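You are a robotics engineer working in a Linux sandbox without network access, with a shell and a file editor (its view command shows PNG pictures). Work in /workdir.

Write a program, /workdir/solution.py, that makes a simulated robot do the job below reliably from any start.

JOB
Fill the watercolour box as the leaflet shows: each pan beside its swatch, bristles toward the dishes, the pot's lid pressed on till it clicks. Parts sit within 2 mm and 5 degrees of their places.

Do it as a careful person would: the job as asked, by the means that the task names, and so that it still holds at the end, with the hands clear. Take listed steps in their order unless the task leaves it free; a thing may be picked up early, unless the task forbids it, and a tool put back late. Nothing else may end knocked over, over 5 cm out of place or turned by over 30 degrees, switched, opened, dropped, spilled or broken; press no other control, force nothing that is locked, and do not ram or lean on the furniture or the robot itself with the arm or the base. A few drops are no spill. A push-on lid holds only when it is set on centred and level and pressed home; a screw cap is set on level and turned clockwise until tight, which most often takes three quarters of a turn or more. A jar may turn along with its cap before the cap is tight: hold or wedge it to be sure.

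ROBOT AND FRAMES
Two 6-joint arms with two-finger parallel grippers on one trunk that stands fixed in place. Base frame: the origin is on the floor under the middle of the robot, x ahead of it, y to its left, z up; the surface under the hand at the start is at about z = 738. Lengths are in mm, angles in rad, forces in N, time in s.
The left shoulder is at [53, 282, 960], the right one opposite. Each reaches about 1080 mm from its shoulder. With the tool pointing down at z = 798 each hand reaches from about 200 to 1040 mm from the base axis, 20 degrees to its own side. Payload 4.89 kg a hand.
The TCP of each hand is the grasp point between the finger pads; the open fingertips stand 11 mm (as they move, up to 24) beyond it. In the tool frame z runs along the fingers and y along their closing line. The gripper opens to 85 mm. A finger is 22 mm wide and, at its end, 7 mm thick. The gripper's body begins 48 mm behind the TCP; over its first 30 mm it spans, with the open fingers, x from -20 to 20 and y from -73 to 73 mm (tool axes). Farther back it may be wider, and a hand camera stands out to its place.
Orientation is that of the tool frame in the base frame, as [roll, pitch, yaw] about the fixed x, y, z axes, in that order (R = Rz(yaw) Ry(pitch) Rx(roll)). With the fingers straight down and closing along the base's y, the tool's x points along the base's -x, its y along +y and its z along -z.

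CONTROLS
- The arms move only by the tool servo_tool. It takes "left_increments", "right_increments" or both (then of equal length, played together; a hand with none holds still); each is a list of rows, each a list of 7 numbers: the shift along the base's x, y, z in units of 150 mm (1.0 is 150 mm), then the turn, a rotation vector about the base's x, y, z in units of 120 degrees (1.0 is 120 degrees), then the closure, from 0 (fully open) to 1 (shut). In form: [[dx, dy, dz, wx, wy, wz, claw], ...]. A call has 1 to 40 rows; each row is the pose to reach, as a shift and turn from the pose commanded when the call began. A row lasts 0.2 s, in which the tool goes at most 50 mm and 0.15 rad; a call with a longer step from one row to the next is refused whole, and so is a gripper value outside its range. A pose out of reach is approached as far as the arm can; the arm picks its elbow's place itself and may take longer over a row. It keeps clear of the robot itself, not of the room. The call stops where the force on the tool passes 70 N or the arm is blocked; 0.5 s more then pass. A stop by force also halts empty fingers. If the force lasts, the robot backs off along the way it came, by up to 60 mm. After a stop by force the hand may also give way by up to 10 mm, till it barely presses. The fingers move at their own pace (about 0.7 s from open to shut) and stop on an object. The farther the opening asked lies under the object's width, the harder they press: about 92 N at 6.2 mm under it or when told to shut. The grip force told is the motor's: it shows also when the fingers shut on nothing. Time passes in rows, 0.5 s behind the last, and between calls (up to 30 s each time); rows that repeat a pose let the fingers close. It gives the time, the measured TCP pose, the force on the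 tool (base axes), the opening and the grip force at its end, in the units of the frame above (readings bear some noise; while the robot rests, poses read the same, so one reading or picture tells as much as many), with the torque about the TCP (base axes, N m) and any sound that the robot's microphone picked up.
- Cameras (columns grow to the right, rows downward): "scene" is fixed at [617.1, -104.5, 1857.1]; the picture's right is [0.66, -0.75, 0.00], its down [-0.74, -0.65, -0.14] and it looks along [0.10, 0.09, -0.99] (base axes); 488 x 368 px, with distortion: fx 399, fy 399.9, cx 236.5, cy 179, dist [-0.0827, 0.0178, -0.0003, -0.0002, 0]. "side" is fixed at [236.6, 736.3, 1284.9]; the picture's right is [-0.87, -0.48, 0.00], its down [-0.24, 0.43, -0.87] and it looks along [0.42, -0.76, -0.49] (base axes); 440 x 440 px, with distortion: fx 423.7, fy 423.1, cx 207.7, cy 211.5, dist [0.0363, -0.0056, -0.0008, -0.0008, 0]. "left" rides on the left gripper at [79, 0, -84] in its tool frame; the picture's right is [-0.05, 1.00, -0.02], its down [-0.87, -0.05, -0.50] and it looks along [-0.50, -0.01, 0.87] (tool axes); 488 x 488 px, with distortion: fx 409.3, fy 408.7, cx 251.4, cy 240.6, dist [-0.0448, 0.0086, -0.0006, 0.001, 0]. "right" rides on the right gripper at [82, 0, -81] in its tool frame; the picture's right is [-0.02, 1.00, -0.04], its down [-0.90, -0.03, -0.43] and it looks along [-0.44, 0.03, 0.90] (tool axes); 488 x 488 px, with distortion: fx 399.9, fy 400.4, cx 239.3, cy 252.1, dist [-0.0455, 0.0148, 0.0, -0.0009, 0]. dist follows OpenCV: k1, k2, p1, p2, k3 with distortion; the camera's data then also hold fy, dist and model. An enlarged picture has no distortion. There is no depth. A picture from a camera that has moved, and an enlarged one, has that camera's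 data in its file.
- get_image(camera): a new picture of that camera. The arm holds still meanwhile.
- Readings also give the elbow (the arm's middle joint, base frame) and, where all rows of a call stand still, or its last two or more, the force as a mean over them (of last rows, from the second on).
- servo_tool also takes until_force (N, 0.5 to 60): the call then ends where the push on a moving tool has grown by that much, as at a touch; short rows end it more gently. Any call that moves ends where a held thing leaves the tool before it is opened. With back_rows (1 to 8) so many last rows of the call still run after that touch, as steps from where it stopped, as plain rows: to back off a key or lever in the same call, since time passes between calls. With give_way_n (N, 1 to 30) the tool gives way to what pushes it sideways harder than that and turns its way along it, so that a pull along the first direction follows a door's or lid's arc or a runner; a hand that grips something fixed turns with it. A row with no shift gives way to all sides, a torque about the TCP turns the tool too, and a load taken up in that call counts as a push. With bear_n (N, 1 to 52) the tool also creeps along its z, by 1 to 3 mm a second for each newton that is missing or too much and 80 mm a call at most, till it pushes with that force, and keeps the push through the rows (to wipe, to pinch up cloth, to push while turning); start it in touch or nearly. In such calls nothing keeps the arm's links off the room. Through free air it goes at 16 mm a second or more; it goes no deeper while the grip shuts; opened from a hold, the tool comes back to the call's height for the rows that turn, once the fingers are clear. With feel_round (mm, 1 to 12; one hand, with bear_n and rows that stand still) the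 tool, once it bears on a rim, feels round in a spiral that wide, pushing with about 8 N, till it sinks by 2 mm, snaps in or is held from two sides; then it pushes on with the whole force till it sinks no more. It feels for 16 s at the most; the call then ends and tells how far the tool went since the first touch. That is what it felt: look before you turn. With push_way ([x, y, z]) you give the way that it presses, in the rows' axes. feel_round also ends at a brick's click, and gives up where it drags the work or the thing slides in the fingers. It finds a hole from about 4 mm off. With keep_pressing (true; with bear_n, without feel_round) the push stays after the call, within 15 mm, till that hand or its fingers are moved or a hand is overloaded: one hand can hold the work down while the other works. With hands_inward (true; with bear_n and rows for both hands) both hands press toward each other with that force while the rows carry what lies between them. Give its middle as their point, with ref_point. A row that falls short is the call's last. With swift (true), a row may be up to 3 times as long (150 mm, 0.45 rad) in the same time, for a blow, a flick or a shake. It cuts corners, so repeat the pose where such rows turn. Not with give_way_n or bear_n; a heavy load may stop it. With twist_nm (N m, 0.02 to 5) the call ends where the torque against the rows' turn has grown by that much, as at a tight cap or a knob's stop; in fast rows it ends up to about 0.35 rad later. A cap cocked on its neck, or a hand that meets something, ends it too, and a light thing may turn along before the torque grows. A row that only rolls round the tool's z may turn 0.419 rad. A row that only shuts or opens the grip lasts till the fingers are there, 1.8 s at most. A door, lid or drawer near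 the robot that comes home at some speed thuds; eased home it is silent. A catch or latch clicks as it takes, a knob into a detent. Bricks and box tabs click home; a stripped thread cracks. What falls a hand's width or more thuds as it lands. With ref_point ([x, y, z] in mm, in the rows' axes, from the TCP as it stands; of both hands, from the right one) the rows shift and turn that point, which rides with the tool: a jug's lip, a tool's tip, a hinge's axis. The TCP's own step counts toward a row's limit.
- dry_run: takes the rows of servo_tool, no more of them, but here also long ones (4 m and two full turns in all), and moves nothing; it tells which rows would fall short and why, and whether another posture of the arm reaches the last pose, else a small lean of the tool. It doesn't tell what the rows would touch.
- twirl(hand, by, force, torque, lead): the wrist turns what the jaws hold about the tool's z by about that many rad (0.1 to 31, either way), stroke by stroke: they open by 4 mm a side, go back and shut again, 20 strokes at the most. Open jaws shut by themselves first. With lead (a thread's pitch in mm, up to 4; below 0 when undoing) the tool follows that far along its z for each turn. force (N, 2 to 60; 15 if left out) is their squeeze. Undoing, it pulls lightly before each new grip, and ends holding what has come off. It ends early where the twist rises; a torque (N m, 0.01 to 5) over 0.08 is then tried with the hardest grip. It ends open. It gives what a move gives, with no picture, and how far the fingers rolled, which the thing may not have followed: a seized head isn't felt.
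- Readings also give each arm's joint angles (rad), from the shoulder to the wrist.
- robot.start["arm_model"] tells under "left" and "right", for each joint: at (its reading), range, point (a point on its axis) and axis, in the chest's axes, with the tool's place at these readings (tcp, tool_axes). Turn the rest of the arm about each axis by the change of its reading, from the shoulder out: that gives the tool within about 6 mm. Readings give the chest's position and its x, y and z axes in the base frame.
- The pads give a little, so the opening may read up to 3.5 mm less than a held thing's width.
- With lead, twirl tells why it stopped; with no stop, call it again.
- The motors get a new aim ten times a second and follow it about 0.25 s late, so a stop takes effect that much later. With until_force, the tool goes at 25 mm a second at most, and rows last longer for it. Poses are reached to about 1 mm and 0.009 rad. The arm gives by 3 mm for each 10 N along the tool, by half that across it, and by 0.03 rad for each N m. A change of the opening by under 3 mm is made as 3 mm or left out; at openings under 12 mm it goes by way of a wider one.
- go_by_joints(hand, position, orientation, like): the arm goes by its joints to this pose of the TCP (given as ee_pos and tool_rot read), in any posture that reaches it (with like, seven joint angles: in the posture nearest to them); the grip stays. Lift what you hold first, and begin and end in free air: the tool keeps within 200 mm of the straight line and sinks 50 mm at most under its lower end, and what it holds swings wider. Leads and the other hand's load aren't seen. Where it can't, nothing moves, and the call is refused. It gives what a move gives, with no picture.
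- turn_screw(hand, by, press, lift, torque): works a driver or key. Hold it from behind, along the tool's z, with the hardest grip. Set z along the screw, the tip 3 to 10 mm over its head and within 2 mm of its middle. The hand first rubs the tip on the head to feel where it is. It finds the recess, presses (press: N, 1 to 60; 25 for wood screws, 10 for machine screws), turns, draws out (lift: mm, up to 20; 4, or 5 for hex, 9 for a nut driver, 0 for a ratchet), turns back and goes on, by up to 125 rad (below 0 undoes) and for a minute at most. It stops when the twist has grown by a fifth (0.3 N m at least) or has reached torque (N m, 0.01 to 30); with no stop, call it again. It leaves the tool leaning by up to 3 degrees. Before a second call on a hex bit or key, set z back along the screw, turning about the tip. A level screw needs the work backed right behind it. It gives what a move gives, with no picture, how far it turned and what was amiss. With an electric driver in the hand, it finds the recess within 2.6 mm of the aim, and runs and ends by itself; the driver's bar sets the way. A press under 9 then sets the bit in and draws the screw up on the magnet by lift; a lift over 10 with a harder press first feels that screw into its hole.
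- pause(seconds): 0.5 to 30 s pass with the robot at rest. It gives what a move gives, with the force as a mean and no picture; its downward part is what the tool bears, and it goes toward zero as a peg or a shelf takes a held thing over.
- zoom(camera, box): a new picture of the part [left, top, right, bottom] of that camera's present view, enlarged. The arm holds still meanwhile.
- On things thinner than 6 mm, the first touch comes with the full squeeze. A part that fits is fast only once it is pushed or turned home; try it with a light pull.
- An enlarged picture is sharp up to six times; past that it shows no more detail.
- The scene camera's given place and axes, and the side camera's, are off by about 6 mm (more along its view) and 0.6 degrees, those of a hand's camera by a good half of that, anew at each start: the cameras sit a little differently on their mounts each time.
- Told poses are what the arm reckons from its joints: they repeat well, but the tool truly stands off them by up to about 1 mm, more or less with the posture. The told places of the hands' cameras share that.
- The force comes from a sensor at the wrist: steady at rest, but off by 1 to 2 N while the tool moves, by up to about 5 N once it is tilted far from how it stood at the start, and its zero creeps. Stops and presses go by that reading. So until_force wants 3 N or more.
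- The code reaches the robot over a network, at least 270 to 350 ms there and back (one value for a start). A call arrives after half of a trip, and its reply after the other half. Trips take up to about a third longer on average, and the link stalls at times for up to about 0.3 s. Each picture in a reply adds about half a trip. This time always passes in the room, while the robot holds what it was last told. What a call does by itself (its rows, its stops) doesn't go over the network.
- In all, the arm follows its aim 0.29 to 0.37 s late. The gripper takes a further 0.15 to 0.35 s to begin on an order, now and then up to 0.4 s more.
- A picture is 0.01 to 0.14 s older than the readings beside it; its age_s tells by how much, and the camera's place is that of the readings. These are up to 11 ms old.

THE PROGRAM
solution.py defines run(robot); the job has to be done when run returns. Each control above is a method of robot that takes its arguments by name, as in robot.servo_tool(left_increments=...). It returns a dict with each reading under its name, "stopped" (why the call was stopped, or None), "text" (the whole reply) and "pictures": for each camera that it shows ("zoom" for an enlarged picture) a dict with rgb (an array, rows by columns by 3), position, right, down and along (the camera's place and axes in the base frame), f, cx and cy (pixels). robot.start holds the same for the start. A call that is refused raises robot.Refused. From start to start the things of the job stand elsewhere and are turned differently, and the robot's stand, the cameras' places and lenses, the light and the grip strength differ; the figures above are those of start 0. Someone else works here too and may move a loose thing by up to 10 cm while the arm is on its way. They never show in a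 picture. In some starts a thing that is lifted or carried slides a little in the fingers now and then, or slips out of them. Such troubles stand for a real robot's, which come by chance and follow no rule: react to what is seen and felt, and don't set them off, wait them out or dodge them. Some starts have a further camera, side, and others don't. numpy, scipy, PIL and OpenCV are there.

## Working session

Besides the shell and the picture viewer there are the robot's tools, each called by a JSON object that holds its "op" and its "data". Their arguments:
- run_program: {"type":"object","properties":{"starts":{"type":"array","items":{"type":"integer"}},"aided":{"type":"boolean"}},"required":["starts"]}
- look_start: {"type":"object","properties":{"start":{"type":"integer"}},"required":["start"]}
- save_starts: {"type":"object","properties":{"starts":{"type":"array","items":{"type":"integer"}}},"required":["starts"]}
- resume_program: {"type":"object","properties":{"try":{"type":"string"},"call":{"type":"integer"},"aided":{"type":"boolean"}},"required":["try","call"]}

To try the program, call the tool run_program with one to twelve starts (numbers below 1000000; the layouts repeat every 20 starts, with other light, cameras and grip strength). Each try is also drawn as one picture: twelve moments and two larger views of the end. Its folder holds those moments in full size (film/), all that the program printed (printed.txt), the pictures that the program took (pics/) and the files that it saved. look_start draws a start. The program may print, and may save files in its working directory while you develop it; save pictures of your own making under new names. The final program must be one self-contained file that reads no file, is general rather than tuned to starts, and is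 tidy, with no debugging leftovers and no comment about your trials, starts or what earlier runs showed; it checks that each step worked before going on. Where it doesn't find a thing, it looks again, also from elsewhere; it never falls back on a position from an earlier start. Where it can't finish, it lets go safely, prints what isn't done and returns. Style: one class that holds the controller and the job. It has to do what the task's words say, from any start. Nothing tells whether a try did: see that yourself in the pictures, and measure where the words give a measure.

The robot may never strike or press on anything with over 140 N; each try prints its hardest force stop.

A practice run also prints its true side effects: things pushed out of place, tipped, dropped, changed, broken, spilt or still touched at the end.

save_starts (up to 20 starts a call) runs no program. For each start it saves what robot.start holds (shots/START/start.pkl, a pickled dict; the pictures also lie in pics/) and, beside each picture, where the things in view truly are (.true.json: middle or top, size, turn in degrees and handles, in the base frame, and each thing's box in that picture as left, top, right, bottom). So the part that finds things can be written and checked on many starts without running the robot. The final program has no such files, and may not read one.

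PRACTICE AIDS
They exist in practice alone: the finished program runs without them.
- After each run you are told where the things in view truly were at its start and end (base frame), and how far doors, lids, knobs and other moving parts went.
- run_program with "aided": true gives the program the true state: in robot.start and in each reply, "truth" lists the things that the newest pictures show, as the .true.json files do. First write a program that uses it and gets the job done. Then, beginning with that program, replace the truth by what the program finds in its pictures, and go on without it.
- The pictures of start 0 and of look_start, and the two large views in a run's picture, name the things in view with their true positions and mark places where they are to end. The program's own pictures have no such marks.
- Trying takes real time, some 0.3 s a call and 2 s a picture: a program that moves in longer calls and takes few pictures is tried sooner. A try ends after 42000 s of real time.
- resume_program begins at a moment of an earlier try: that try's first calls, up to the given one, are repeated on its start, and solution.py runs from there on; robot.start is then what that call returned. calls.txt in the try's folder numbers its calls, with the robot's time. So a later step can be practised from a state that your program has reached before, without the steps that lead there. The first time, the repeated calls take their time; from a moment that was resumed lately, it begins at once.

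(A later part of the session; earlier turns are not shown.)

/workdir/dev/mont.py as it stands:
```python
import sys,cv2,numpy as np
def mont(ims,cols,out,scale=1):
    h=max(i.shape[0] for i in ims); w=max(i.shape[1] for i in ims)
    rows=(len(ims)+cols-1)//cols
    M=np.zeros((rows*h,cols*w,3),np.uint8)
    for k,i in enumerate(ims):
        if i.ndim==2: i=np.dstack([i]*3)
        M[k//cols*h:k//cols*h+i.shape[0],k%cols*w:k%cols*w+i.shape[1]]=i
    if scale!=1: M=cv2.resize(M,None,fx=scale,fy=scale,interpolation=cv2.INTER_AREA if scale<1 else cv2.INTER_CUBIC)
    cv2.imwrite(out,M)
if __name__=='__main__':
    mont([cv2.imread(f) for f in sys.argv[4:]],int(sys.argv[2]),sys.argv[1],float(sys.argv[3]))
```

{"op": "run_program", "data": {"starts": [500,502,505,506,507,508,511,515,516,517,518,519]}}

```text
start 500: the program ran to its end; ended at 1290 s after 618 calls; force stops 0; side effects: none; picture: runs/034_start500/film.png
truly, at the start (base frame, mm): pan rail middle [842.0, 276.0, 755.0], turned -135.0 degrees; pan rail middle [740.0, 288.0, 755.0], turned 73.0 degrees; blue paint pan middle [646.0, -219.0, 756.0], turned 79.0 degrees; red paint pan middle [564.0, -274.0, 756.0], turned -33.0 degrees; black paint pan middle [595.0, -347.0, 756.0], turned -90.0 degrees; beige paint pan middle [618.0, -430.0, 756.0], turned -156.0 degrees; yellow paint pan middle [574.0, -188.0, 756.0], turned 165.0 degrees; teal paint pan middle [749.0, -274.0, 756.0], turned -128.0 degrees; pink paint pan middle [664.0, -347.0, 756.0], turned -90.0 degrees; brown paint pan middle [709.0, -365.0, 756.0], turned 113.0 degrees; green paint pan middle [754.0, -424.0, 756.0], turned 137.0 degrees; grey paint pan middle [687.0, -234.0, 756.0], turned -31.0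 degrees; orange paint pan middle [682.0, -399.0, 756.0], turned -136.0 degrees; purple paint pan middle [663.0, -272.0, 756.0], turned 11.0 degrees; paint dish middle [826.0, -234.0, 758.0], turned -36.0 degrees; paint dish middle [846.0, -386.0, 758.0], turned -66.0 degrees
truly, at the end (base frame, mm): pan rail middle [655.0, -6.0, 767.0], turned 90.0 degrees; pan rail middle [747.0, -6.0, 767.0], turned -90.0 degrees; blue paint pan middle [747.0, 8.0, 775.0], turned 90.0 degrees; red paint pan middle [655.0, 8.0, 775.0], turned 90.0 degrees; black paint pan middle [747.0, -74.0, 775.0], turned 90.0 degrees; beige paint pan middle [655.0, -74.0, 775.0], turned -90.0 degrees; yellow paint pan middle [655.0, 62.0, 775.0], turned 90.0 degrees; teal paint pan middle [747.0, 35.0, 775.0], turned -90.0 degrees; pink paint pan middle [655.0, -19.0, 775.0], turned -90.0 degrees; brown paint pan middle [747.0, -19.0, 775.0], turned 90.0 degrees; green paint pan middle [747.0, 62.0, 775.0], turned 90.0 degrees; grey paint pan middle [747.0, -47.0, 775.0], turned 90.0 degrees; orange paint pan middle [655.0, 35.0, 775.0], turned -90.0 degrees; purple paint pan middle [655.0, -47.0, 775.0], turned 90.0 degrees; paint dish middle [702.0, -145.0, 768.0], turned -19.0 degrees; paint dish middle [650.0, -145.0, 768.0], turned -51.0 degrees
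box at [706.   -3.4 765. ], turned 0.21 deg, scale 0.9704, scatter 0.31 mm
near pan 5: the pan is no longer where it was
The box is filled.

start 502: the program ran to its end; ended at 1278 s after 609 calls; force stops 0; side effects: none; picture: runs/034_start502/film.png
truly, at the start (base frame, mm): pan rail middle [760.0, 328.0, 755.0], turned 87.0 degrees; pan rail middle [678.0, 328.0, 755.0], turned 92.0 degrees; blue paint pan middle [455.0, -105.0, 751.0], turned 103.0 degrees; red paint pan middle [484.0, -273.0, 756.0], turned 159.0 degrees; black paint pan middle [578.0, -157.0, 756.0], turned -7.0 degrees; beige paint pan middle [442.0, -313.0, 748.0], turned 122.0 degrees; yellow paint pan middle [673.0, -220.0, 756.0], turned -122.0 degrees; teal paint pan middle [553.0, -260.0, 756.0], turned 86.0 degrees; pink paint pan middle [592.0, -291.0, 756.0], turned 119.0 degrees; brown paint pan middle [629.0, -337.0, 756.0], turned -1.0 degrees; green paint pan middle [633.0, -170.0, 756.0], turned -92.0 degrees; grey paint pan middle [593.0, -215.0, 756.0], turned -13.0 degrees; orange paint pan middle [660.0, -267.0, 756.0], turned 111.0 degrees; purple paint pan middle [481.0, -201.0, 756.0], turned -16.0 degrees; paint dish middle [751.0, -151.0, 758.0], turned 31.0 degrees; paint dish middle [746.0, -229.0, 758.0], turned -104.0 degrees
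truly, at the end (base frame, mm): pan rail middle [590.0, 75.0, 768.0], turned -92.0 degrees; pan rail middle [683.0, 71.0, 768.0], turned 88.0 degrees; blue paint pan middle [683.0, 85.0, 776.0], turned 88.0 degrees; red paint pan middle [590.0, 89.0, 776.0], turned -92.0 degrees; black paint pan middle [680.0, 2.0, 776.0], turned 88.0 degrees; beige paint pan middle [587.0, 5.0, 776.0], turned -92.0 degrees; yellow paint pan middle [592.0, 145.0, 776.0], turned -92.0 degrees; teal paint pan middle [684.0, 113.0, 776.0], turned -92.0 degrees; pink paint pan middle [589.0, 61.0, 776.0], turned 88.0 degrees; brown paint pan middle [683.0, 58.0, 776.0], turned 88.0 degrees; green paint pan middle [686.0, 141.0, 776.0], turned -92.0 degrees; grey paint pan middle [681.0, 29.0, 776.0], turned 88.0 degrees; orange paint pan middle [591.0, 117.0, 776.0], turned -92.0 degrees; purple paint pan middle [588.0, 33.0, 776.0], turned 88.0 degrees; paint dish middle [631.0, -69.0, 769.0], turned 43.0 degrees; paint dish middle [578.0, -67.0, 769.0], turned -86.0 degrees
box at [636.7  73.1 765.7], turned -2.18 deg, scale 0.9924, scatter 0.23 mm
The box is filled.

start 505: the program ran to its end; ended at 1263 s after 582 calls; force stops 0; side effects: none; picture: runs/034_start505/film.png
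truly, at the start (base frame, mm): pan rail middle [971.0, 283.0, 748.0], turned -39.0 degrees; pan rail middle [852.0, 250.0, 748.0], turned 83.0 degrees; blue paint pan middle [613.0, -175.0, 739.0], turned 168.0 degrees; red paint pan middle [788.0, -254.0, 749.0], turned -93.0 degrees; black paint pan middle [659.0, 202.0, 749.0], turned 71.0 degrees; beige paint pan middle [578.0, -435.0, 739.0], turned 5.0 degrees; yellow paint pan middle [797.0, -360.0, 749.0], turned 162.0 degrees; teal paint pan middle [728.0, -294.0, 749.0], turned 62.0 degrees; pink paint pan middle [791.0, -305.0, 749.0], turned 44.0 degrees; brown paint pan middle [622.0, -265.0, 749.0], turned 78.0 degrees; green paint pan middle [724.0, -355.0, 749.0], turned 135.0 degrees; grey paint pan middle [748.0, -253.0, 749.0], turned 1.0 degrees; orange paint pan middle [723.0, -406.0, 749.0], turned 67.0 degrees; purple paint pan middle [781.0, -447.0, 749.0], turned 80.0 degrees; paint dish middle [918.0, -256.0, 751.0], turned -135.0 degrees; paint dish middle [852.0, -322.0, 751.0], turned -171.0 degrees
truly, at the end (base frame, mm): pan rail middle [752.0, -18.0, 761.0], turned -95.0 degrees; pan rail middle [845.0, -25.0, 761.0], turned -94.0 degrees; blue paint pan middle [846.0, -11.0, 769.0], turned -94.0 degrees; red paint pan middle [753.0, -4.0, 769.0], turned -94.0 degrees; black paint pan middle [840.0, -94.0, 769.0], turned 85.0 degrees; beige paint pan middle [746.0, -86.0, 769.0], turned 85.0 degrees; yellow paint pan middle [758.0, 51.0, 769.0], turned 85.0 degrees; teal paint pan middle [849.0, 17.0, 769.0], turned 86.0 degrees; pink paint pan middle [751.0, -31.0, 769.0], turned 86.0 degrees; brown paint pan middle [844.0, -39.0, 769.0], turned 85.0 degrees; green paint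 pan middle [850.0, 44.0, 769.0], turned 86.0 degrees; grey paint pan middle [842.0, -67.0, 769.0], turned 86.0 degrees; orange paint pan middle [755.0, 24.0, 769.0], turned 85.0 degrees; purple paint pan middle [749.0, -59.0, 769.0], turned -94.0 degrees; paint dish middle [788.0, -161.0, 762.0], turned -122.0 degrees; paint dish middle [736.0, -157.0, 762.0], turned -161.0 degrees
box at [799.4 -18.6 759.4], turned -4.38 deg, scale 0.9890, scatter 0.21 mm
far pan 3: the pan is no longer where it was
The box is filled.

start 506: the program ran to its end; ended at 1199 s after 583 calls; force stops 0; side effects: none; picture: runs/034_start506/film.png
truly, at the start (base frame, mm): pan rail middle [795.0, 233.0, 763.0], turned 86.0 degrees; pan rail middle [721.0, 248.0, 763.0], turned 82.0 degrees; blue paint pan middle [556.0, -298.0, 764.0], turned -108.0 degrees; red paint pan middle [593.0, -343.0, 764.0], turned 129.0 degrees; black paint pan middle [763.0, -291.0, 764.0], turned 176.0 degrees; beige paint pan middle [743.0, -230.0, 764.0], turned 79.0 degrees; yellow paint pan middle [578.0, -399.0, 764.0], turned -42.0 degrees; teal paint pan middle [697.0, -369.0, 764.0], turned -87.0 degrees; pink paint pan middle [640.0, -350.0, 764.0], turned 70.0 degrees; brown paint pan middle [553.0, -238.0, 764.0], turned 53.0 degrees; green paint pan middle [799.0, -410.0, 764.0], turned 94.0 degrees; grey paint pan middle [619.0, -235.0, 764.0], turned -159.0 degrees; orange paint pan middle [677.0, -298.0, 764.0], turned 65.0 degrees; purple paint pan middle [638.0, -399.0, 764.0], turned 139.0 degrees; paint dish middle [810.0, -272.0, 766.0], turned 6.0 degrees; paint dish middle [843.0, -363.0, 766.0], turned 170.0 degrees
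truly, at the end (base frame, mm): pan rail middle [738.0, -14.0, 776.0], turned -91.0 degrees; pan rail middle [647.0, -13.0, 776.0], turned -91.0 degrees; blue paint pan middle [738.0, 0.0, 784.0], turned -91.0 degrees; red paint pan middle [647.0, 1.0, 784.0], turned -91.0 degrees; black paint pan middle [737.0, -83.0, 784.0], turned -90.0 degrees; beige paint pan middle [646.0, -81.0, 784.0], turned 89.0 degrees; yellow paint pan middle [647.0, 56.0, 784.0], turned -91.0 degrees; teal paint pan middle [739.0, 27.0, 784.0], turned 89.0 degrees; pink paint pan middle [647.0, -27.0, 784.0], turned 90.0 degrees; brown paint pan middle [739.0, -28.0, 784.0], turned 89.0 degrees; green paint pan middle [739.0, 54.0, 784.0], turned 89.0 degrees; grey paint pan middle [738.0, -55.0, 784.0], turned -91.0 degrees; orange paint pan middle [647.0, 28.0, 784.0], turned 90.0 degrees; purple paint pan middle [646.0, -54.0, 784.0], turned -91.0 degrees; paint dish middle [691.0, -153.0, 777.0], turned 23.0 degrees; paint dish middle [639.0, -152.0, 777.0], turned -170.0 degrees
box at [693.1 -12.6 773.9], turned -0.66 deg, scale 0.9788, scatter 0.26 mm
The box is filled.

start 507: the program ran to its end; ended at 1108 s after 560 calls; force stops 0; side effects: none; picture: runs/034_start507/film.png
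truly, at the start (base frame, mm): pan rail middle [838.0, 322.0, 763.0], turned 13.0 degrees; pan rail middle [723.0, 262.0, 763.0], turned 100.0 degrees; blue paint pan middle [440.0, -230.0, 755.0], turned -89.0 degrees; red paint pan middle [526.0, -323.0, 764.0], turned 78.0 degrees; black paint pan middle [600.0, -236.0, 764.0], turned 28.0 degrees; beige paint pan middle [686.0, -402.0, 764.0], turned -115.0 degrees; yellow paint pan middle [573.0, -404.0, 764.0], turned 164.0 degrees; teal paint pan middle [527.0, -271.0, 764.0], turned 51.0 degrees; pink paint pan middle [505.0, -364.0, 764.0], turned 86.0 degrees; brown paint pan middle [605.0, -352.0, 764.0], turned 50.0 degrees; green paint pan middle [694.0, -277.0, 764.0], turned 18.0 degrees; grey paint pan middle [574.0, -285.0, 764.0], turned -122.0 degrees; orange paint pan middle [661.0, -225.0, 764.0], turned 172.0 degrees; purple paint pan middle [678.0, -339.0, 764.0], turned 52.0 degrees; paint dish middle [783.0, -205.0, 766.0], turned 98.0 degrees; paint dish middle [747.0, -367.0, 766.0], turned 75.0 degrees
truly, at the end (base frame, mm): pan rail middle [616.0, 4.0, 776.0], turned -94.0 degrees; pan rail middle [708.0, -2.0, 776.0], turned 85.0 degrees; blue paint pan middle [709.0, 11.0, 784.0], turned -95.0 degrees; red paint pan middle [617.0, 18.0, 784.0], turned 86.0 degrees; black paint pan middle [703.0, -71.0, 784.0], turned 85.0 degrees; beige paint pan middle [611.0, -65.0, 784.0], turned -95.0 degrees; yellow paint pan middle [622.0, 73.0, 784.0], turned 86.0 degrees; teal paint pan middle [712.0, 39.0, 784.0], turned 85.0 degrees; pink paint pan middle [616.0, -9.0, 784.0], turned 85.0 degrees; brown paint pan middle [707.0, -16.0, 784.0], turned 85.0 degrees; green paint pan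 middle [714.0, 66.0, 784.0], turned 85.0 degrees; grey paint pan middle [705.0, -44.0, 784.0], turned -95.0 degrees; orange paint pan middle [620.0, 45.0, 784.0], turned -94.0 degrees; purple paint pan middle [613.0, -37.0, 784.0], turned 86.0 degrees; paint dish middle [652.0, -138.0, 777.0], turned 99.0 degrees; paint dish middle [600.0, -134.0, 777.0], turned 93.0 degrees
box at [663.9   0.9 774.6], turned -4.75 deg, scale 0.9818, scatter 0.30 mm
The box is filled.

start 508: the program ran to its end; ended at 1230 s after 577 calls; force stops 0; side effects: none; picture: runs/034_start508/film.png
truly, at the start (base frame, mm): pan rail middle [897.0, 227.0, 752.0], turned 90.0 degrees; pan rail middle [791.0, 232.0, 752.0], turned 79.0 degrees; blue paint pan middle [718.0, -264.0, 753.0], turned 173.0 degrees; red paint pan middle [575.0, -298.0, 753.0], turned -11.0 degrees; black paint pan middle [512.0, -344.0, 743.0], turned -45.0 degrees; beige paint pan middle [545.0, -410.0, 743.0], turned -70.0 degrees; yellow paint pan middle [754.0, -370.0, 753.0], turned 33.0 degrees; teal paint pan middle [734.0, -330.0, 753.0], turned -141.0 degrees; pink paint pan middle [658.0, -318.0, 753.0], turned 104.0 degrees; brown paint pan middle [662.0, -420.0, 743.0], turned -55.0 degrees; green paint pan middle [747.0, -210.0, 753.0], turned 34.0 degrees; grey paint pan middle [695.0, -216.0, 753.0], turned -173.0 degrees; orange paint pan middle [604.0, -189.0, 753.0], turned 85.0 degrees; purple paint pan middle [682.0, -279.0, 753.0], turned -161.0 degrees; paint dish middle [820.0, -234.0, 755.0], turned -144.0 degrees; paint dish middle [843.0, -368.0, 755.0], turned -166.0 degrees
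truly, at the end (base frame, mm): pan rail middle [707.0, 12.0, 764.0], turned 84.0 degrees; pan rail middle [795.0, 3.0, 764.0], turned 84.0 degrees; blue paint pan middle [796.0, 16.0, 772.0], turned -96.0 degrees; red paint pan middle [708.0, 25.0, 772.0], turned 84.0 degrees; black paint pan middle [788.0, -63.0, 772.0], turned 84.0 degrees; beige paint pan middle [700.0, -54.0, 772.0], turned 84.0 degrees; yellow paint pan middle [714.0, 78.0, 772.0], turned 84.0 degrees; teal paint pan middle [799.0, 42.0, 772.0], turned -96.0 degrees; pink paint pan middle [705.0, -1.0, 772.0], turned 84.0 degrees; brown paint pan middle [794.0, -11.0, 772.0], turned -96.0 degrees; green paint pan middle [802.0, 69.0, 772.0], turned 84.0 degrees; grey paint pan middle [791.0, -37.0, 772.0], turned -96.0 degrees; orange paint pan middle [711.0, 52.0, 772.0], turned 84.0 degrees; purple paint pan middle [702.0, -28.0, 772.0], turned -96.0 degrees; paint dish middle [737.0, -128.0, 765.0], turned -145.0 degrees; paint dish middle [686.0, -122.0, 765.0], turned -157.0 degrees
box at [752.9   7.4 761.8], turned -5.62 deg, scale 0.9445, scatter 0.31 mm
far pan 2: the fingers did not close on the pan
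The box is filled.

start 511: the program ran to its end; ended at 1186 s after 576 calls; force stops 0; side effects: none; picture: runs/034_start511/film.png
truly, at the start (base frame, mm): pan rail middle [797.0, 261.0, 751.0], turned 6.0 degrees; pan rail middle [707.0, 406.0, 751.0], turned -128.0 degrees; blue paint pan middle [666.0, -199.0, 752.0], turned 131.0 degrees; red paint pan middle [586.0, -240.0, 752.0], turned -143.0 degrees; black paint pan middle [647.0, -321.0, 752.0], turned 127.0 degrees; beige paint pan middle [512.0, -372.0, 742.0], turned 116.0 degrees; yellow paint pan middle [735.0, -181.0, 752.0], turned 25.0 degrees; teal paint pan middle [558.0, -104.0, 752.0], turned -176.0 degrees; pink paint pan middle [686.0, -366.0, 752.0], turned -1.0 degrees; brown paint pan middle [757.0, -254.0, 752.0], turned 7.0 degrees; green paint pan middle [730.0, -347.0, 752.0], turned 170.0 degrees; grey paint pan middle [593.0, -294.0, 752.0], turned -128.0 degrees; orange paint pan middle [749.0, -307.0, 752.0], turned -102.0 degrees; purple paint pan middle [638.0, -266.0, 752.0], turned -120.0 degrees; paint dish middle [798.0, -189.0, 754.0], turned -100.0 degrees; paint dish middle [812.0, -304.0, 754.0], turned 180.0 degrees
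truly, at the end (base frame, mm): pan rail middle [715.0, 42.0, 764.0], turned -84.0 degrees; pan rail middle [622.0, 32.0, 764.0], turned 96.0 degrees; blue paint pan middle [714.0, 56.0, 772.0], turned -84.0 degrees; red paint pan middle [620.0, 46.0, 772.0], turned -84.0 degrees; black paint pan middle [723.0, -27.0, 772.0], turned -84.0 degrees; beige paint pan middle [630.0, -37.0, 772.0], turned -84.0 degrees; yellow paint pan middle [615.0, 101.0, 772.0], turned 96.0 degrees; teal paint pan middle [711.0, 84.0, 772.0], turned -84.0 degrees; pink paint pan middle [624.0, 18.0, 772.0], turned 96.0 degrees; brown paint pan middle [717.0, 28.0, 772.0], turned 96.0 degrees; green paint pan middle [708.0, 111.0, 772.0], turned 97.0 degrees; grey paint pan middle [720.0, 1.0, 772.0], turned -84.0 degrees; orange paint pan middle [618.0, 73.0, 772.0], turned -84.0 degrees; purple paint pan middle [627.0, -10.0, 772.0], turned -83.0 degrees; paint dish middle [685.0, -104.0, 765.0], turned -91.0 degrees; paint dish middle [633.0, -109.0, 765.0], turned -162.0 degrees
box at [673.8  36.6 761.7], turned 6.59 deg, scale 0.9916, scatter 0.23 mm
The box is filled.

start 515: the program ran to its end; ended at 1117 s after 547 calls; force stops 0; side effects: none; picture: runs/034_start515/film.png
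truly, at the start (base frame, mm): pan rail middle [822.0, 280.0, 746.0], turned -167.0 degrees; pan rail middle [697.0, 236.0, 748.0], turned 107.0 degrees; blue paint pan middle [529.0, -247.0, 739.0], turned -159.0 degrees; red paint pan middle [537.0, -347.0, 739.0], turned 143.0 degrees; black paint pan middle [623.0, -392.0, 749.0], turned -83.0 degrees; beige paint pan middle [614.0, -453.0, 749.0], turned 178.0 degrees; yellow paint pan middle [661.0, -338.0, 749.0], turned -156.0 degrees; teal paint pan middle [682.0, -431.0, 749.0], turned -128.0 degrees; pink paint pan middle [735.0, -313.0, 749.0], turned -101.0 degrees; brown paint pan middle [698.0, -375.0, 749.0], turned -6.0 degrees; green paint pan middle [728.0, -266.0, 749.0], turned 2.0 degrees; grey paint pan middle [650.0, -257.0, 749.0], turned 73.0 degrees; orange paint pan middle [747.0, -377.0, 749.0], turned 46.0 degrees; purple paint pan middle [748.0, -434.0, 749.0], turned 30.0 degrees; paint dish middle [811.0, -270.0, 751.0], turned 38.0 degrees; paint dish middle [862.0, -419.0, 751.0], turned -131.0 degrees
truly, at the end (base frame, mm): pan rail middle [636.0, -38.0, 761.0], turned 97.0 degrees; pan rail middle [729.0, -27.0, 761.0], turned 97.0 degrees; blue paint pan middle [727.0, -13.0, 769.0], turned -83.0 degrees; red paint pan middle [634.0, -24.0, 769.0], turned -83.0 degrees; black paint pan middle [737.0, -95.0, 769.0], turned 97.0 degrees; beige paint pan middle [645.0, -107.0, 769.0], turned -82.0 degrees; yellow paint pan middle [627.0, 30.0, 769.0], turned -83.0 degrees; teal paint pan middle [724.0, 14.0, 769.0], turned -83.0 degrees; pink paint pan middle [638.0, -52.0, 769.0], turned -83.0 degrees; brown paint pan middle [731.0, -40.0, 769.0], turned 97.0 degrees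; green paint pan middle [720.0, 42.0, 769.0], turned 97.0 degrees; grey paint pan middle [734.0, -68.0, 769.0], turned 97.0 degrees; orange paint pan middle [630.0, 3.0, 769.0], turned 97.0 degrees; purple paint pan middle [641.0, -79.0, 769.0], turned 97.0 degrees; paint dish middle [700.0, -173.0, 762.0], turned 40.0 degrees; paint dish middle [647.0, -179.0, 762.0], turned -108.0 degrees
box at [683.7 -31.3 758.9], turned 6.80 deg, scale 0.9875, scatter 0.24 mm
The box is filled.

start 516: the program ran to its end; ended at 1309 s after 590 calls; force stops 0; side effects: none; picture: runs/034_start516/film.png
truly, at the start (base frame, mm): pan rail middle [970.0, 356.0, 757.0], turned -110.0 degrees; pan rail middle [843.0, 324.0, 760.0], turned 70.0 degrees; blue paint pan middle [582.0, -114.0, 752.0], turned -23.0 degrees; red paint pan middle [605.0, -198.0, 752.0], turned 18.0 degrees; black paint pan middle [680.0, -236.0, 761.0], turned 87.0 degrees; beige paint pan middle [610.0, -274.0, 752.0], turned -169.0 degrees; yellow paint pan middle [792.0, -258.0, 761.0], turned -22.0 degrees; teal paint pan middle [762.0, -202.0, 761.0], turned -130.0 degrees; pink paint pan middle [816.0, -202.0, 761.0], turned -151.0 degrees; brown paint pan middle [775.0, -305.0, 761.0], turned 100.0 degrees; green paint pan middle [832.0, -302.0, 761.0], turned 27.0 degrees; grey paint pan middle [806.0, -134.0, 761.0], turned -102.0 degrees; orange paint pan middle [750.0, -151.0, 761.0], turned -81.0 degrees; purple paint pan middle [738.0, -257.0, 761.0], turned 121.0 degrees; paint dish middle [898.0, -156.0, 763.0], turned 29.0 degrees; paint dish middle [880.0, -223.0, 763.0], turned 132.0 degrees
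truly, at the end (base frame, mm): pan rail middle [747.0, 82.0, 773.0], turned 89.0 degrees; pan rail middle [836.0, 80.0, 773.0], turned -91.0 degrees; blue paint pan middle [836.0, 93.0, 780.0], turned -92.0 degrees; red paint pan middle [747.0, 95.0, 780.0], turned 88.0 degrees; black paint pan middle [834.0, 14.0, 780.0], turned 89.0 degrees; beige paint pan middle [745.0, 17.0, 780.0], turned -91.0 degrees; yellow paint pan middle [749.0, 148.0, 780.0], turned -91.0 degrees; teal paint pan middle [837.0, 119.0, 780.0], turned -91.0 degrees; pink paint pan middle [747.0, 69.0, 780.0], turned -91.0 degrees; brown paint pan middle [835.0, 67.0, 780.0], turned 88.0 degrees; green paint pan middle [837.0, 145.0, 780.0], turned 89.0 degrees; grey paint pan middle [835.0, 41.0, 780.0], turned -91.0 degrees; orange paint pan middle [748.0, 122.0, 780.0], turned 88.0 degrees; purple paint pan middle [746.0, 43.0, 780.0], turned -91.0 degrees; paint dish middle [788.0, -52.0, 773.0], turned 37.0 degrees; paint dish middle [739.0, -51.0, 773.0], turned 146.0 degrees
box at [791.9  82.7 770.6], turned -1.79 deg, scale 0.9384, scatter 0.22 mm
far rail: the rail is no longer where it was
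The box is filled.

start 517: the program ran to its end; ended at 1114 s after 559 calls; force stops 0; side effects: none; picture: runs/034_start517/film.png
truly, at the start (base frame, mm): pan rail middle [770.0, 226.0, 761.0], turned 108.0 degrees; pan rail middle [688.0, 224.0, 761.0], turned 100.0 degrees; blue paint pan middle [530.0, -389.0, 762.0], turned -83.0 degrees; red paint pan middle [480.0, -317.0, 752.0], turned -86.0 degrees; black paint pan middle [649.0, -316.0, 762.0], turned 70.0 degrees; beige paint pan middle [630.0, -266.0, 762.0], turned -78.0 degrees; yellow paint pan middle [691.0, -346.0, 762.0], turned -33.0 degrees; teal paint pan middle [547.0, -345.0, 762.0], turned -22.0 degrees; pink paint pan middle [531.0, -233.0, 762.0], turned -121.0 degrees; brown paint pan middle [630.0, -415.0, 762.0], turned -89.0 degrees; green paint pan middle [625.0, -353.0, 762.0], turned 165.0 degrees; grey paint pan middle [731.0, -290.0, 762.0], turned 52.0 degrees; orange paint pan middle [678.0, -284.0, 762.0], turned 10.0 degrees; purple paint pan middle [731.0, -433.0, 762.0], turned -141.0 degrees; paint dish middle [800.0, -269.0, 764.0], turned -137.0 degrees; paint dish middle [759.0, -360.0, 764.0], turned -79.0 degrees
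truly, at the end (base frame, mm): pan rail middle [623.0, -26.0, 773.0], turned 91.0 degrees; pan rail middle [713.0, -25.0, 773.0], turned 90.0 degrees; blue paint pan middle [713.0, -11.0, 781.0], turned 91.0 degrees; red paint pan middle [623.0, -13.0, 781.0], turned 91.0 degrees; black paint pan middle [713.0, -92.0, 781.0], turned 91.0 degrees; beige paint pan middle [624.0, -93.0, 781.0], turned 91.0 degrees; yellow paint pan middle [622.0, 41.0, 781.0], turned -89.0 degrees; teal paint pan middle [712.0, 16.0, 781.0], turned 90.0 degrees; pink paint pan middle [623.0, -39.0, 781.0], turned -89.0 degrees; brown paint pan middle [713.0, -38.0, 781.0], turned -89.0 degrees; green paint pan middle [712.0, 42.0, 781.0], turned 90.0 degrees; grey paint pan middle [713.0, -65.0, 781.0], turned 90.0 degrees; orange paint pan middle [623.0, 14.0, 781.0], turned 91.0 degrees; purple paint pan middle [623.0, -67.0, 781.0], turned -89.0 degrees; paint dish middle [669.0, -162.0, 774.0], turned -131.0 degrees; paint dish middle [619.0, -162.0, 774.0], turned -62.0 degrees
box at [668.7 -24.5 771.2], turned 0.68 deg, scale 0.9548, scatter 0.20 mm
The box is filled.

start 518: the program ran to its end; ended at 1181 s after 577 calls; force stops 0; side effects: none; picture: runs/034_start518/film.png
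truly, at the start (base frame, mm): pan rail middle [822.0, 357.0, 747.0], turned 64.0 degrees; pan rail middle [709.0, 351.0, 747.0], turned 105.0 degrees; blue paint pan middle [603.0, -227.0, 748.0], turned -92.0 degrees; red paint pan middle [552.0, -193.0, 743.0], turned 84.0 degrees; black paint pan middle [732.0, -118.0, 748.0], turned -143.0 degrees; beige paint pan middle [600.0, -91.0, 748.0], turned 114.0 degrees; yellow paint pan middle [779.0, -277.0, 748.0], turned -59.0 degrees; teal paint pan middle [695.0, -259.0, 748.0], turned -145.0 degrees; pink paint pan middle [752.0, -233.0, 748.0], turned 23.0 degrees; brown paint pan middle [641.0, -341.0, 748.0], turned -48.0 degrees; green paint pan middle [679.0, -302.0, 748.0], turned -33.0 degrees; grey paint pan middle [691.0, -182.0, 748.0], turned -132.0 degrees; orange paint pan middle [750.0, -188.0, 748.0], turned 80.0 degrees; purple paint pan middle [695.0, -130.0, 748.0], turned -121.0 degrees; paint dish middle [800.0, -134.0, 750.0], turned 95.0 degrees; paint dish middle [875.0, -206.0, 750.0], turned -119.0 degrees
truly, at the end (base frame, mm): pan rail middle [656.0, 85.0, 760.0], turned -86.0 degrees; pan rail middle [748.0, 92.0, 760.0], turned 94.0 degrees; blue paint pan middle [746.0, 106.0, 767.0], turned -86.0 degrees; red paint pan middle [655.0, 99.0, 767.0], turned 95.0 degrees; black paint pan middle [753.0, 24.0, 767.0], turned -86.0 degrees; beige paint pan middle [661.0, 17.0, 767.0], turned -86.0 degrees; yellow paint pan middle [651.0, 153.0, 767.0], turned -86.0 degrees; teal paint pan middle [744.0, 132.0, 767.0], turned -86.0 degrees; pink paint pan middle [657.0, 72.0, 767.0], turned 94.0 degrees; brown paint pan middle [749.0, 79.0, 767.0], turned -86.0 degrees; green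 paint pan middle [742.0, 160.0, 767.0], turned -86.0 degrees; grey paint pan middle [751.0, 51.0, 767.0], turned -86.0 degrees; orange paint pan middle [653.0, 126.0, 767.0], turned 94.0 degrees; purple paint pan middle [659.0, 44.0, 767.0], turned -86.0 degrees; paint dish middle [712.0, -49.0, 761.0], turned 105.0 degrees; paint dish middle [660.0, -53.0, 761.0], turned -102.0 degrees
box at [702.6  89.4 758. ], turned 4.16 deg, scale 0.9760, scatter 0.28 mm
The box is filled.

start 519: the program ran to its end; ended at 1269 s after 602 calls; force stops 0; side effects: none; picture: runs/034_start519/film.png
truly, at the start (base frame, mm): pan rail middle [784.0, 205.0, 756.0], turned -91.0 degrees; pan rail middle [707.0, 184.0, 756.0], turned 71.0 degrees; blue paint pan middle [573.0, -344.0, 757.0], turned -53.0 degrees; red paint pan middle [702.0, -365.0, 757.0], turned 73.0 degrees; black paint pan middle [738.0, -295.0, 757.0], turned -83.0 degrees; beige paint pan middle [591.0, -476.0, 747.0], turned -174.0 degrees; yellow paint pan middle [632.0, -315.0, 757.0], turned -177.0 degrees; teal paint pan middle [647.0, -240.0, 757.0], turned -150.0 degrees; pink paint pan middle [676.0, -417.0, 757.0], turned -63.0 degrees; brown paint pan middle [722.0, -256.0, 757.0], turned -28.0 degrees; green paint pan middle [654.0, -375.0, 757.0], turned 29.0 degrees; grey paint pan middle [569.0, -228.0, 757.0], turned 8.0 degrees; orange paint pan middle [592.0, -304.0, 757.0], turned 160.0 degrees; purple paint pan middle [707.0, -465.0, 747.0], turned 150.0 degrees; paint dish middle [811.0, -252.0, 759.0], turned 24.0 degrees; paint dish middle [785.0, -370.0, 759.0], turned 178.0 degrees
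truly, at the end (base frame, mm): pan rail middle [639.0, -41.0, 768.0], turned 93.0 degrees; pan rail middle [726.0, -36.0, 768.0], turned -86.0 degrees; blue paint pan middle [725.0, -23.0, 775.0], turned 94.0 degrees; red paint pan middle [638.0, -28.0, 775.0], turned 93.0 degrees; black paint pan middle [730.0, -100.0, 775.0], turned 94.0 degrees; beige paint pan middle [643.0, -106.0, 775.0], turned -87.0 degrees; yellow paint pan middle [635.0, 24.0, 775.0], turned -86.0 degrees; teal paint pan middle [723.0, 4.0, 775.0], turned -86.0 degrees; pink paint pan middle [640.0, -54.0, 775.0], turned -86.0 degrees; brown paint pan middle [727.0, -49.0, 775.0], turned -86.0 degrees; green paint pan middle [721.0, 29.0, 775.0], turned 94.0 degrees; grey paint pan middle [728.0, -74.0, 775.0], turned 94.0 degrees; orange paint pan middle [637.0, -2.0, 775.0], turned -86.0 degrees; purple paint pan middle [641.0, -80.0, 775.0], turned -87.0 degrees; paint dish middle [690.0, -169.0, 769.0], turned 19.0 degrees; paint dish middle [642.0, -173.0, 769.0], turned -158.0 degrees
box at [683.  -36.9 765.9], turned 3.60 deg, scale 0.9243, scatter 0.23 mm
near pan 4: the pan is no longer where it was
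The box is filled.
```

```bash
cd /workdir && cat dev/end.py; ls runs/034_start500 runs/034_start500/film; python dev/end.py 034 3; python -c "
from PIL import Image; print(Image.open('v/a.png').size)"; tail -25 runs/034_start500/calls.txt | cut -c1-220
```

```text
"""montage of one review picture per run: end.py prefix [index from end]"""
import sys,glob,cv2,numpy as np
from mont import mont
k=int(sys.argv[2]) if len(sys.argv)>2 else 4; ims=[]
for d in sorted(glob.glob(f'/workdir/runs/{sys.argv[1]}*')):
    im=cv2.imread(sorted(glob.glob(d+'/pics/*.png'),key=lambda f:int(f.split('/')[-1].split('_')[0]))[-k])[40:400]
    cv2.putText(im,d.split('start')[1],(4,18),0,.7,(0,255,0),2); ims.append(im)
mont(ims,4,'/workdir/v/a.png',0.9)
runs/034_start500:
calls.txt
film
film.png
pics
printed.txt
solution.py

runs/034_start500/film:
00_0s.png
01_35s.png
02_86s.png
03_133s.png
04_188s.png
05_302s.png
06_429s.png
07_596s.png
08_831s.png
09_974s.png
10_1139s.png
11_1290s.png
(1757, 972)
594 1238.5 s servo_tool
595 1241.2 s servo_tool
596 1241.6 s get_image
597 1244.4 s servo_tool
598 1244.8 s get_image
599 1247.3 s servo_tool
600 1251.5 s servo_tool
601 1253.1 s servo_tool
602 1255.1 s servo_tool
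603 1255.5 s get_image
604 1258.3 s servo_tool
605 1258.7 s get_image
606 1261.2 s servo_tool
607 1261.6 s get_image
608 1264.4 s servo_tool
609 1264.8 s get_image
610 1267.5 s servo_tool
611 1267.9 s get_image
612 1270.7 s servo_tool
613 1271.1 s get_image
614 1273.8 s servo_tool
615 1274.2 s get_image
616 1277.0 s servo_tool
617 1277.3 s get_image
618 1290.3 s servo_tool
```

View /workdir/runs/034_start500/film.png

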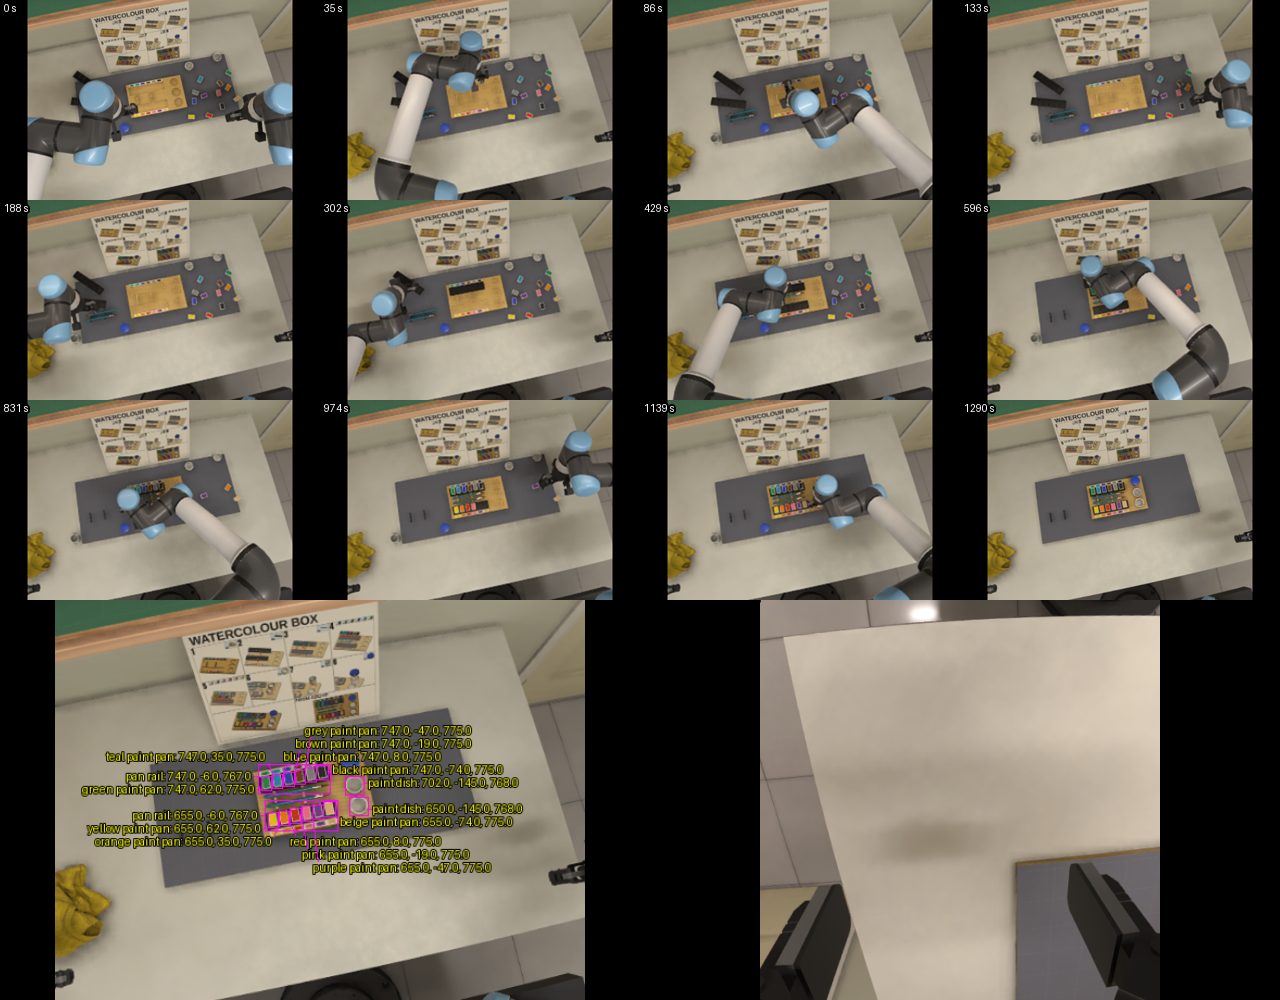

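View /workdir/v/a.png

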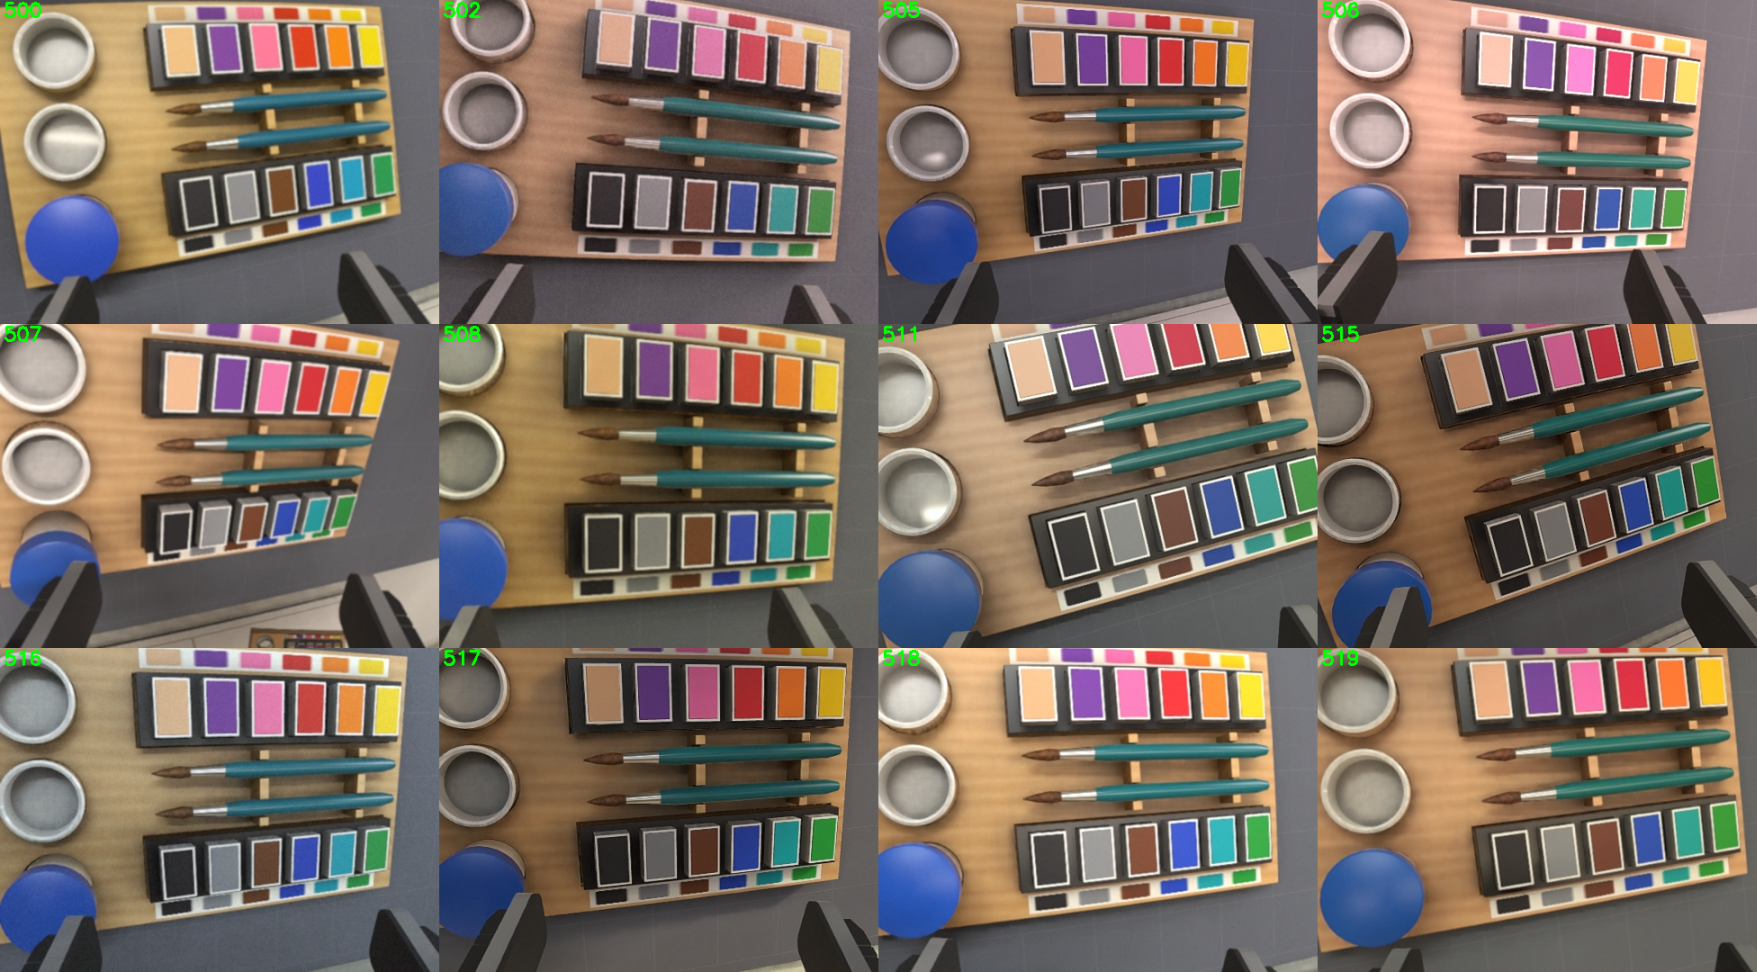

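```bash
cd /workdir && cat > dev/chk034.py <<'E'
import numpy as np
# order: rail, rail, blue, red, black, beige, yellow, teal, pink, brown, green, grey, orange, purple, dish, dish
D={500:((706,-3.4,.9704),"655 -6 767 90;747 -6 767 -90;747 8 775 90;655 8 775 90;747 -74 775 90;655 -74 775 -90;655 62 775 90;747 35 775 -90;655 -19 775 -90;747 -19 775 90;747 62 775 90;747 -47 775 90;655 35 775 -90;655 -47 775 90;702 -145 768 0;650 -145 768 0"),
502:((636.7,73.1,.9924),"590 75 768 -92;683 71 768 88;683 85 776 88;590 89 776 -92;680 2 776 88;587 5 776 -92;592 145 776 -92;684 113 776 -92;589 61 776 88;683 58 776 88;686 141 776 -92;681 29 776 88;591 117 776 -92;588 33 776 88;631 -69 769 0;578 -67 769 0"),
505:((799.4,-18.6,.989),"752 -18 761 -95;845 -25 761 -94;846 -11 769 -94;753 -4 769 -94;840 -94 769 85;746 -86 769 85;758 51 769 85;849 17 769 86;751 -31 769 86;844 -39 769 85;850 44 769 86;842 -67 769 86;755 24 769 85;749 -59 769 -94;788 -161 762 0;736 -157 762 0"),
506:((693.1,-12.6,.9788),"647 -13 776 -91;738 -14 776 -91;738 0 784 -91;647 1 784 -91;737 -83 784 -90;646 -81 784 89;647 56 784 -91;739 27 784 89;647 -27 784 90;739 -28 784 89;739 54 784 89;738 -55 784 -91;647 28 784 90;646 -54 784 -91;691 -153 777 0;639 -152 777 0"),
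507:((663.9,.9,.9818),"616 4 776 -94;708 -2 776 85;709 11 784 -95;617 18 784 86;703 -71 784 85;611 -65 784 -95;622 73 784 86;712 39 784 85;616 -9 784 85;707 -16 784 85;714 66 784 85;705 -44 784 -95;620 45 784 -94;613 -37 784 86;652 -138 777 0;600 -134 777 0"),
508:((752.9,7.4,.9445),"707 12 764 84;795 3 764 84;796 16 772 -96;708 25 772 84;788 -63 772 84;700 -54 772 84;714 78 772 84;799 42 772 -96;705 -1 772 84;794 -11 772 -96;802 69 772 84;791 -37 772 -96;711 52 772 84;702 -28 772 -96;737 -128 765 0;686 -122 765 0"),
511:((673.8,36.6,.9916),"622 32 764 96;715 42 764 -84;714 56 772 -84;620 46 772 -84;723 -27 772 -84;630 -37 772 -84;615 101 772 96;711 84 772 -84;624 18 772 96;717 28 772 96;708 111 772 97;720 1 772 -84;618 73 772 -84;627 -10 772 -83;685 -104 765 0;633 -109 765 0"),
515:((683.7,-31.3,.9875),"636 -38 761 97;729 -27 761 97;727 -13 769 -83;634 -24 769 -83;737 -95 769 97;645 -107 769 -82;627 30 769 -83;724 14 769 -83;638 -52 769 -83;731 -40 769 97;720 42 769 97;734 -68 769 97;630 3 769 97;641 -79 769 97;700 -173 762 0;647 -179 762 0"),
516:((791.9,82.7,.9384),"747 82 773 89;836 80 773 -91;836 93 780 -92;747 95 780 88;834 14 780 89;745 17 780 -91;749 148 780 -91;837 119 780 -91;747 69 780 -91;835 67 780 88;837 145 780 89;835 41 780 -91;748 122 780 88;746 43 780 -91;788 -52 773 0;739 -51 773 0"),
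517:((668.7,-24.5,.9548),"623 -26 773 91;713 -25 773 90;713 -11 781 91;623 -13 781 91;713 -92 781 91;624 -93 781 91;622 41 781 -89;712 16 781 90;623 -39 781 -89;713 -38 781 -89;712 42 781 90;713 -65 781 90;623 14 781 91;623 -67 781 -89;669 -162 774 0;619 -162 774 0"),
518:((702.6,89.4,.976),"656 85 760 -86;748 92 760 94;746 106 767 -86;655 99 767 95;753 24 767 -86;661 17 767 -86;651 153 767 -86;744 132 767 -86;657 72 767 94;749 79 767 -86;742 160 767 -86;751 51 767 -86;653 126 767 94;659 44 767 -86;712 -49 761 0;660 -53 761 0"),
519:((683,-36.9,.9243),"639 -41 768 93;726 -36 768 -86;725 -23 775 94;638 -28 775 93;730 -100 775 94;643 -106 775 -87;635 24 775 -86;723 4 775 -86;640 -54 775 -86;727 -49 775 -86;721 29 775 94;728 -74 775 94;637 -2 775 -86;641 -80 775 -87;690 -169 769 0;642 -173 769 0")}
M=np.array([(-47,0),(47,0),(47,14),(-47,14),(47,-70),(-47,-70),(-47,70),(47,42),(-47,-14),(47,-14),(47,70),(47,-42),(-47,42),(-47,-42),(0,-142),(-53,-142)],float)@[1,1j]
for k,((bx,by,s),t) in D.items():
    a=np.array([r.split() for r in t.split(';')],float); p=a[:,:2]@[1,1j]; m=M*s
    r=np.vdot(m-m.mean(),p-p.mean()); r/=abs(r); o=p.mean()-r*m.mean()
    yaw=(a[:14,3]-np.degrees(np.angle(r)))%180-90
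    print(k,'worst mm %.1f  worst deg %.1f  pan z-rail %s dish %s  box shift %.1f'%(abs(o+r*m-p).max(),abs(yaw).max(),set(a[2:14,2]-a[0,2]),set(a[14:,2]-a[0,2]),abs(o-bx-1j*by)))
E
python dev/chk034.py | sed 's/np.float64//g'; cat dev/seq.py; ls runs/034_start508/pics | wc -l; ls runs/034_start508/pics | head -5
```

```text
500 worst mm 1.3  worst deg 0.1  pan z-rail {(8.0)} dish {(1.0)}  box shift 5.6
502 worst mm 1.2  worst deg 0.2  pan z-rail {(8.0)} dish {(1.0)}  box shift 0.5
505 worst mm 1.1  worst deg 0.5  pan z-rail {(8.0)} dish {(1.0)}  box shift 2.8
506 worst mm 0.8  worst deg 0.7  pan z-rail {(8.0)} dish {(1.0)}  box shift 1.1
507 worst mm 0.8  worst deg 0.7  pan z-rail {(8.0)} dish {(1.0)}  box shift 1.5
508 worst mm 1.8  worst deg 0.0  pan z-rail {(8.0)} dish {(1.0)}  box shift 2.1
511 worst mm 1.2  worst deg 0.6  pan z-rail {(8.0)} dish {(1.0)}  box shift 4.9
515 worst mm 1.3  worst deg 0.9  pan z-rail {(8.0)} dish {(1.0)}  box shift 1.9
516 worst mm 0.8  worst deg 0.6  pan z-rail {(7.0)} dish {(0.0)}  box shift 1.7
517 worst mm 1.0  worst deg 0.7  pan z-rail {(8.0)} dish {(1.0)}  box shift 1.3
518 worst mm 1.0  worst deg 0.7  pan z-rail {(7.0)} dish {(1.0)}  box shift 1.1
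519 worst mm 0.9  worst deg 0.6  pan z-rail {(7.0)} dish {(1.0)}  box shift 1.6
"""pictures of a clean run with their call numbers: seq.py run first last step [cols scale]"""
import sys,glob,cv2,numpy as np
from mont import mont
d='/workdir/runs/'+sys.argv[1]; a,b,st=map(int,sys.argv[2:5])
calls=[l.split() for l in open(d+'/calls.txt')]
pc=[c for c in calls if c[3]!='servo_tool']
fs=sorted([f for f in glob.glob(d+'/pics/*.png')],key=lambda f:int(f.split('/')[-1].split('_')[0]))[-len(pc):]
ims=[]
for c,f in [(c,f) for c,f in zip(pc,fs) if a<=int(c[0])<=b][::st]:
    im=cv2.resize(cv2.imread(f),(488,488)); cv2.putText(im,c[0],(4,30),0,1.1,(0,255,0),2); ims.append(im)
mont(ims,int(sys.argv[5]) if len(sys.argv)>5 else 6,'/workdir/v/a.png',float(sys.argv[6]) if len(sys.argv)>6 else .55)
print(len(pc),len(glob.glob(d+'/pics/*.png')),' '.join(c[0]+c[3][0] if c[3]!='servo_tool' else '.' for c in calls[a-1:b]).replace('. ','.'))
412
000_left.json
000_left.png
000_right.json
000_right.png
000_scene.json
```

```bash
cd /workdir/dev && python - <<'E'
import glob,cv2
from mont import mont
ims=[]
for d in sorted(glob.glob('/workdir/runs/034*')):
    im=cv2.imread(sorted(glob.glob(d+'/film/*.png'))[-1]); print(im.shape,end=' ')
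    cv2.putText(im,d.split('start')[1],(4,18),0,.7,(0,255,0),2); ims.append(cv2.resize(im,(488,368)))
mont(ims,4,'/workdir/v/b.png',1.0)
E
```

```text
(400, 640, 3) (400, 640, 3) (400, 640, 3) (400, 640, 3) (400, 640, 3) (400, 640, 3) (400, 640, 3) (400, 640, 3) (400, 640, 3) (400, 640, 3) (400, 640, 3) (400, 640, 3) 
```

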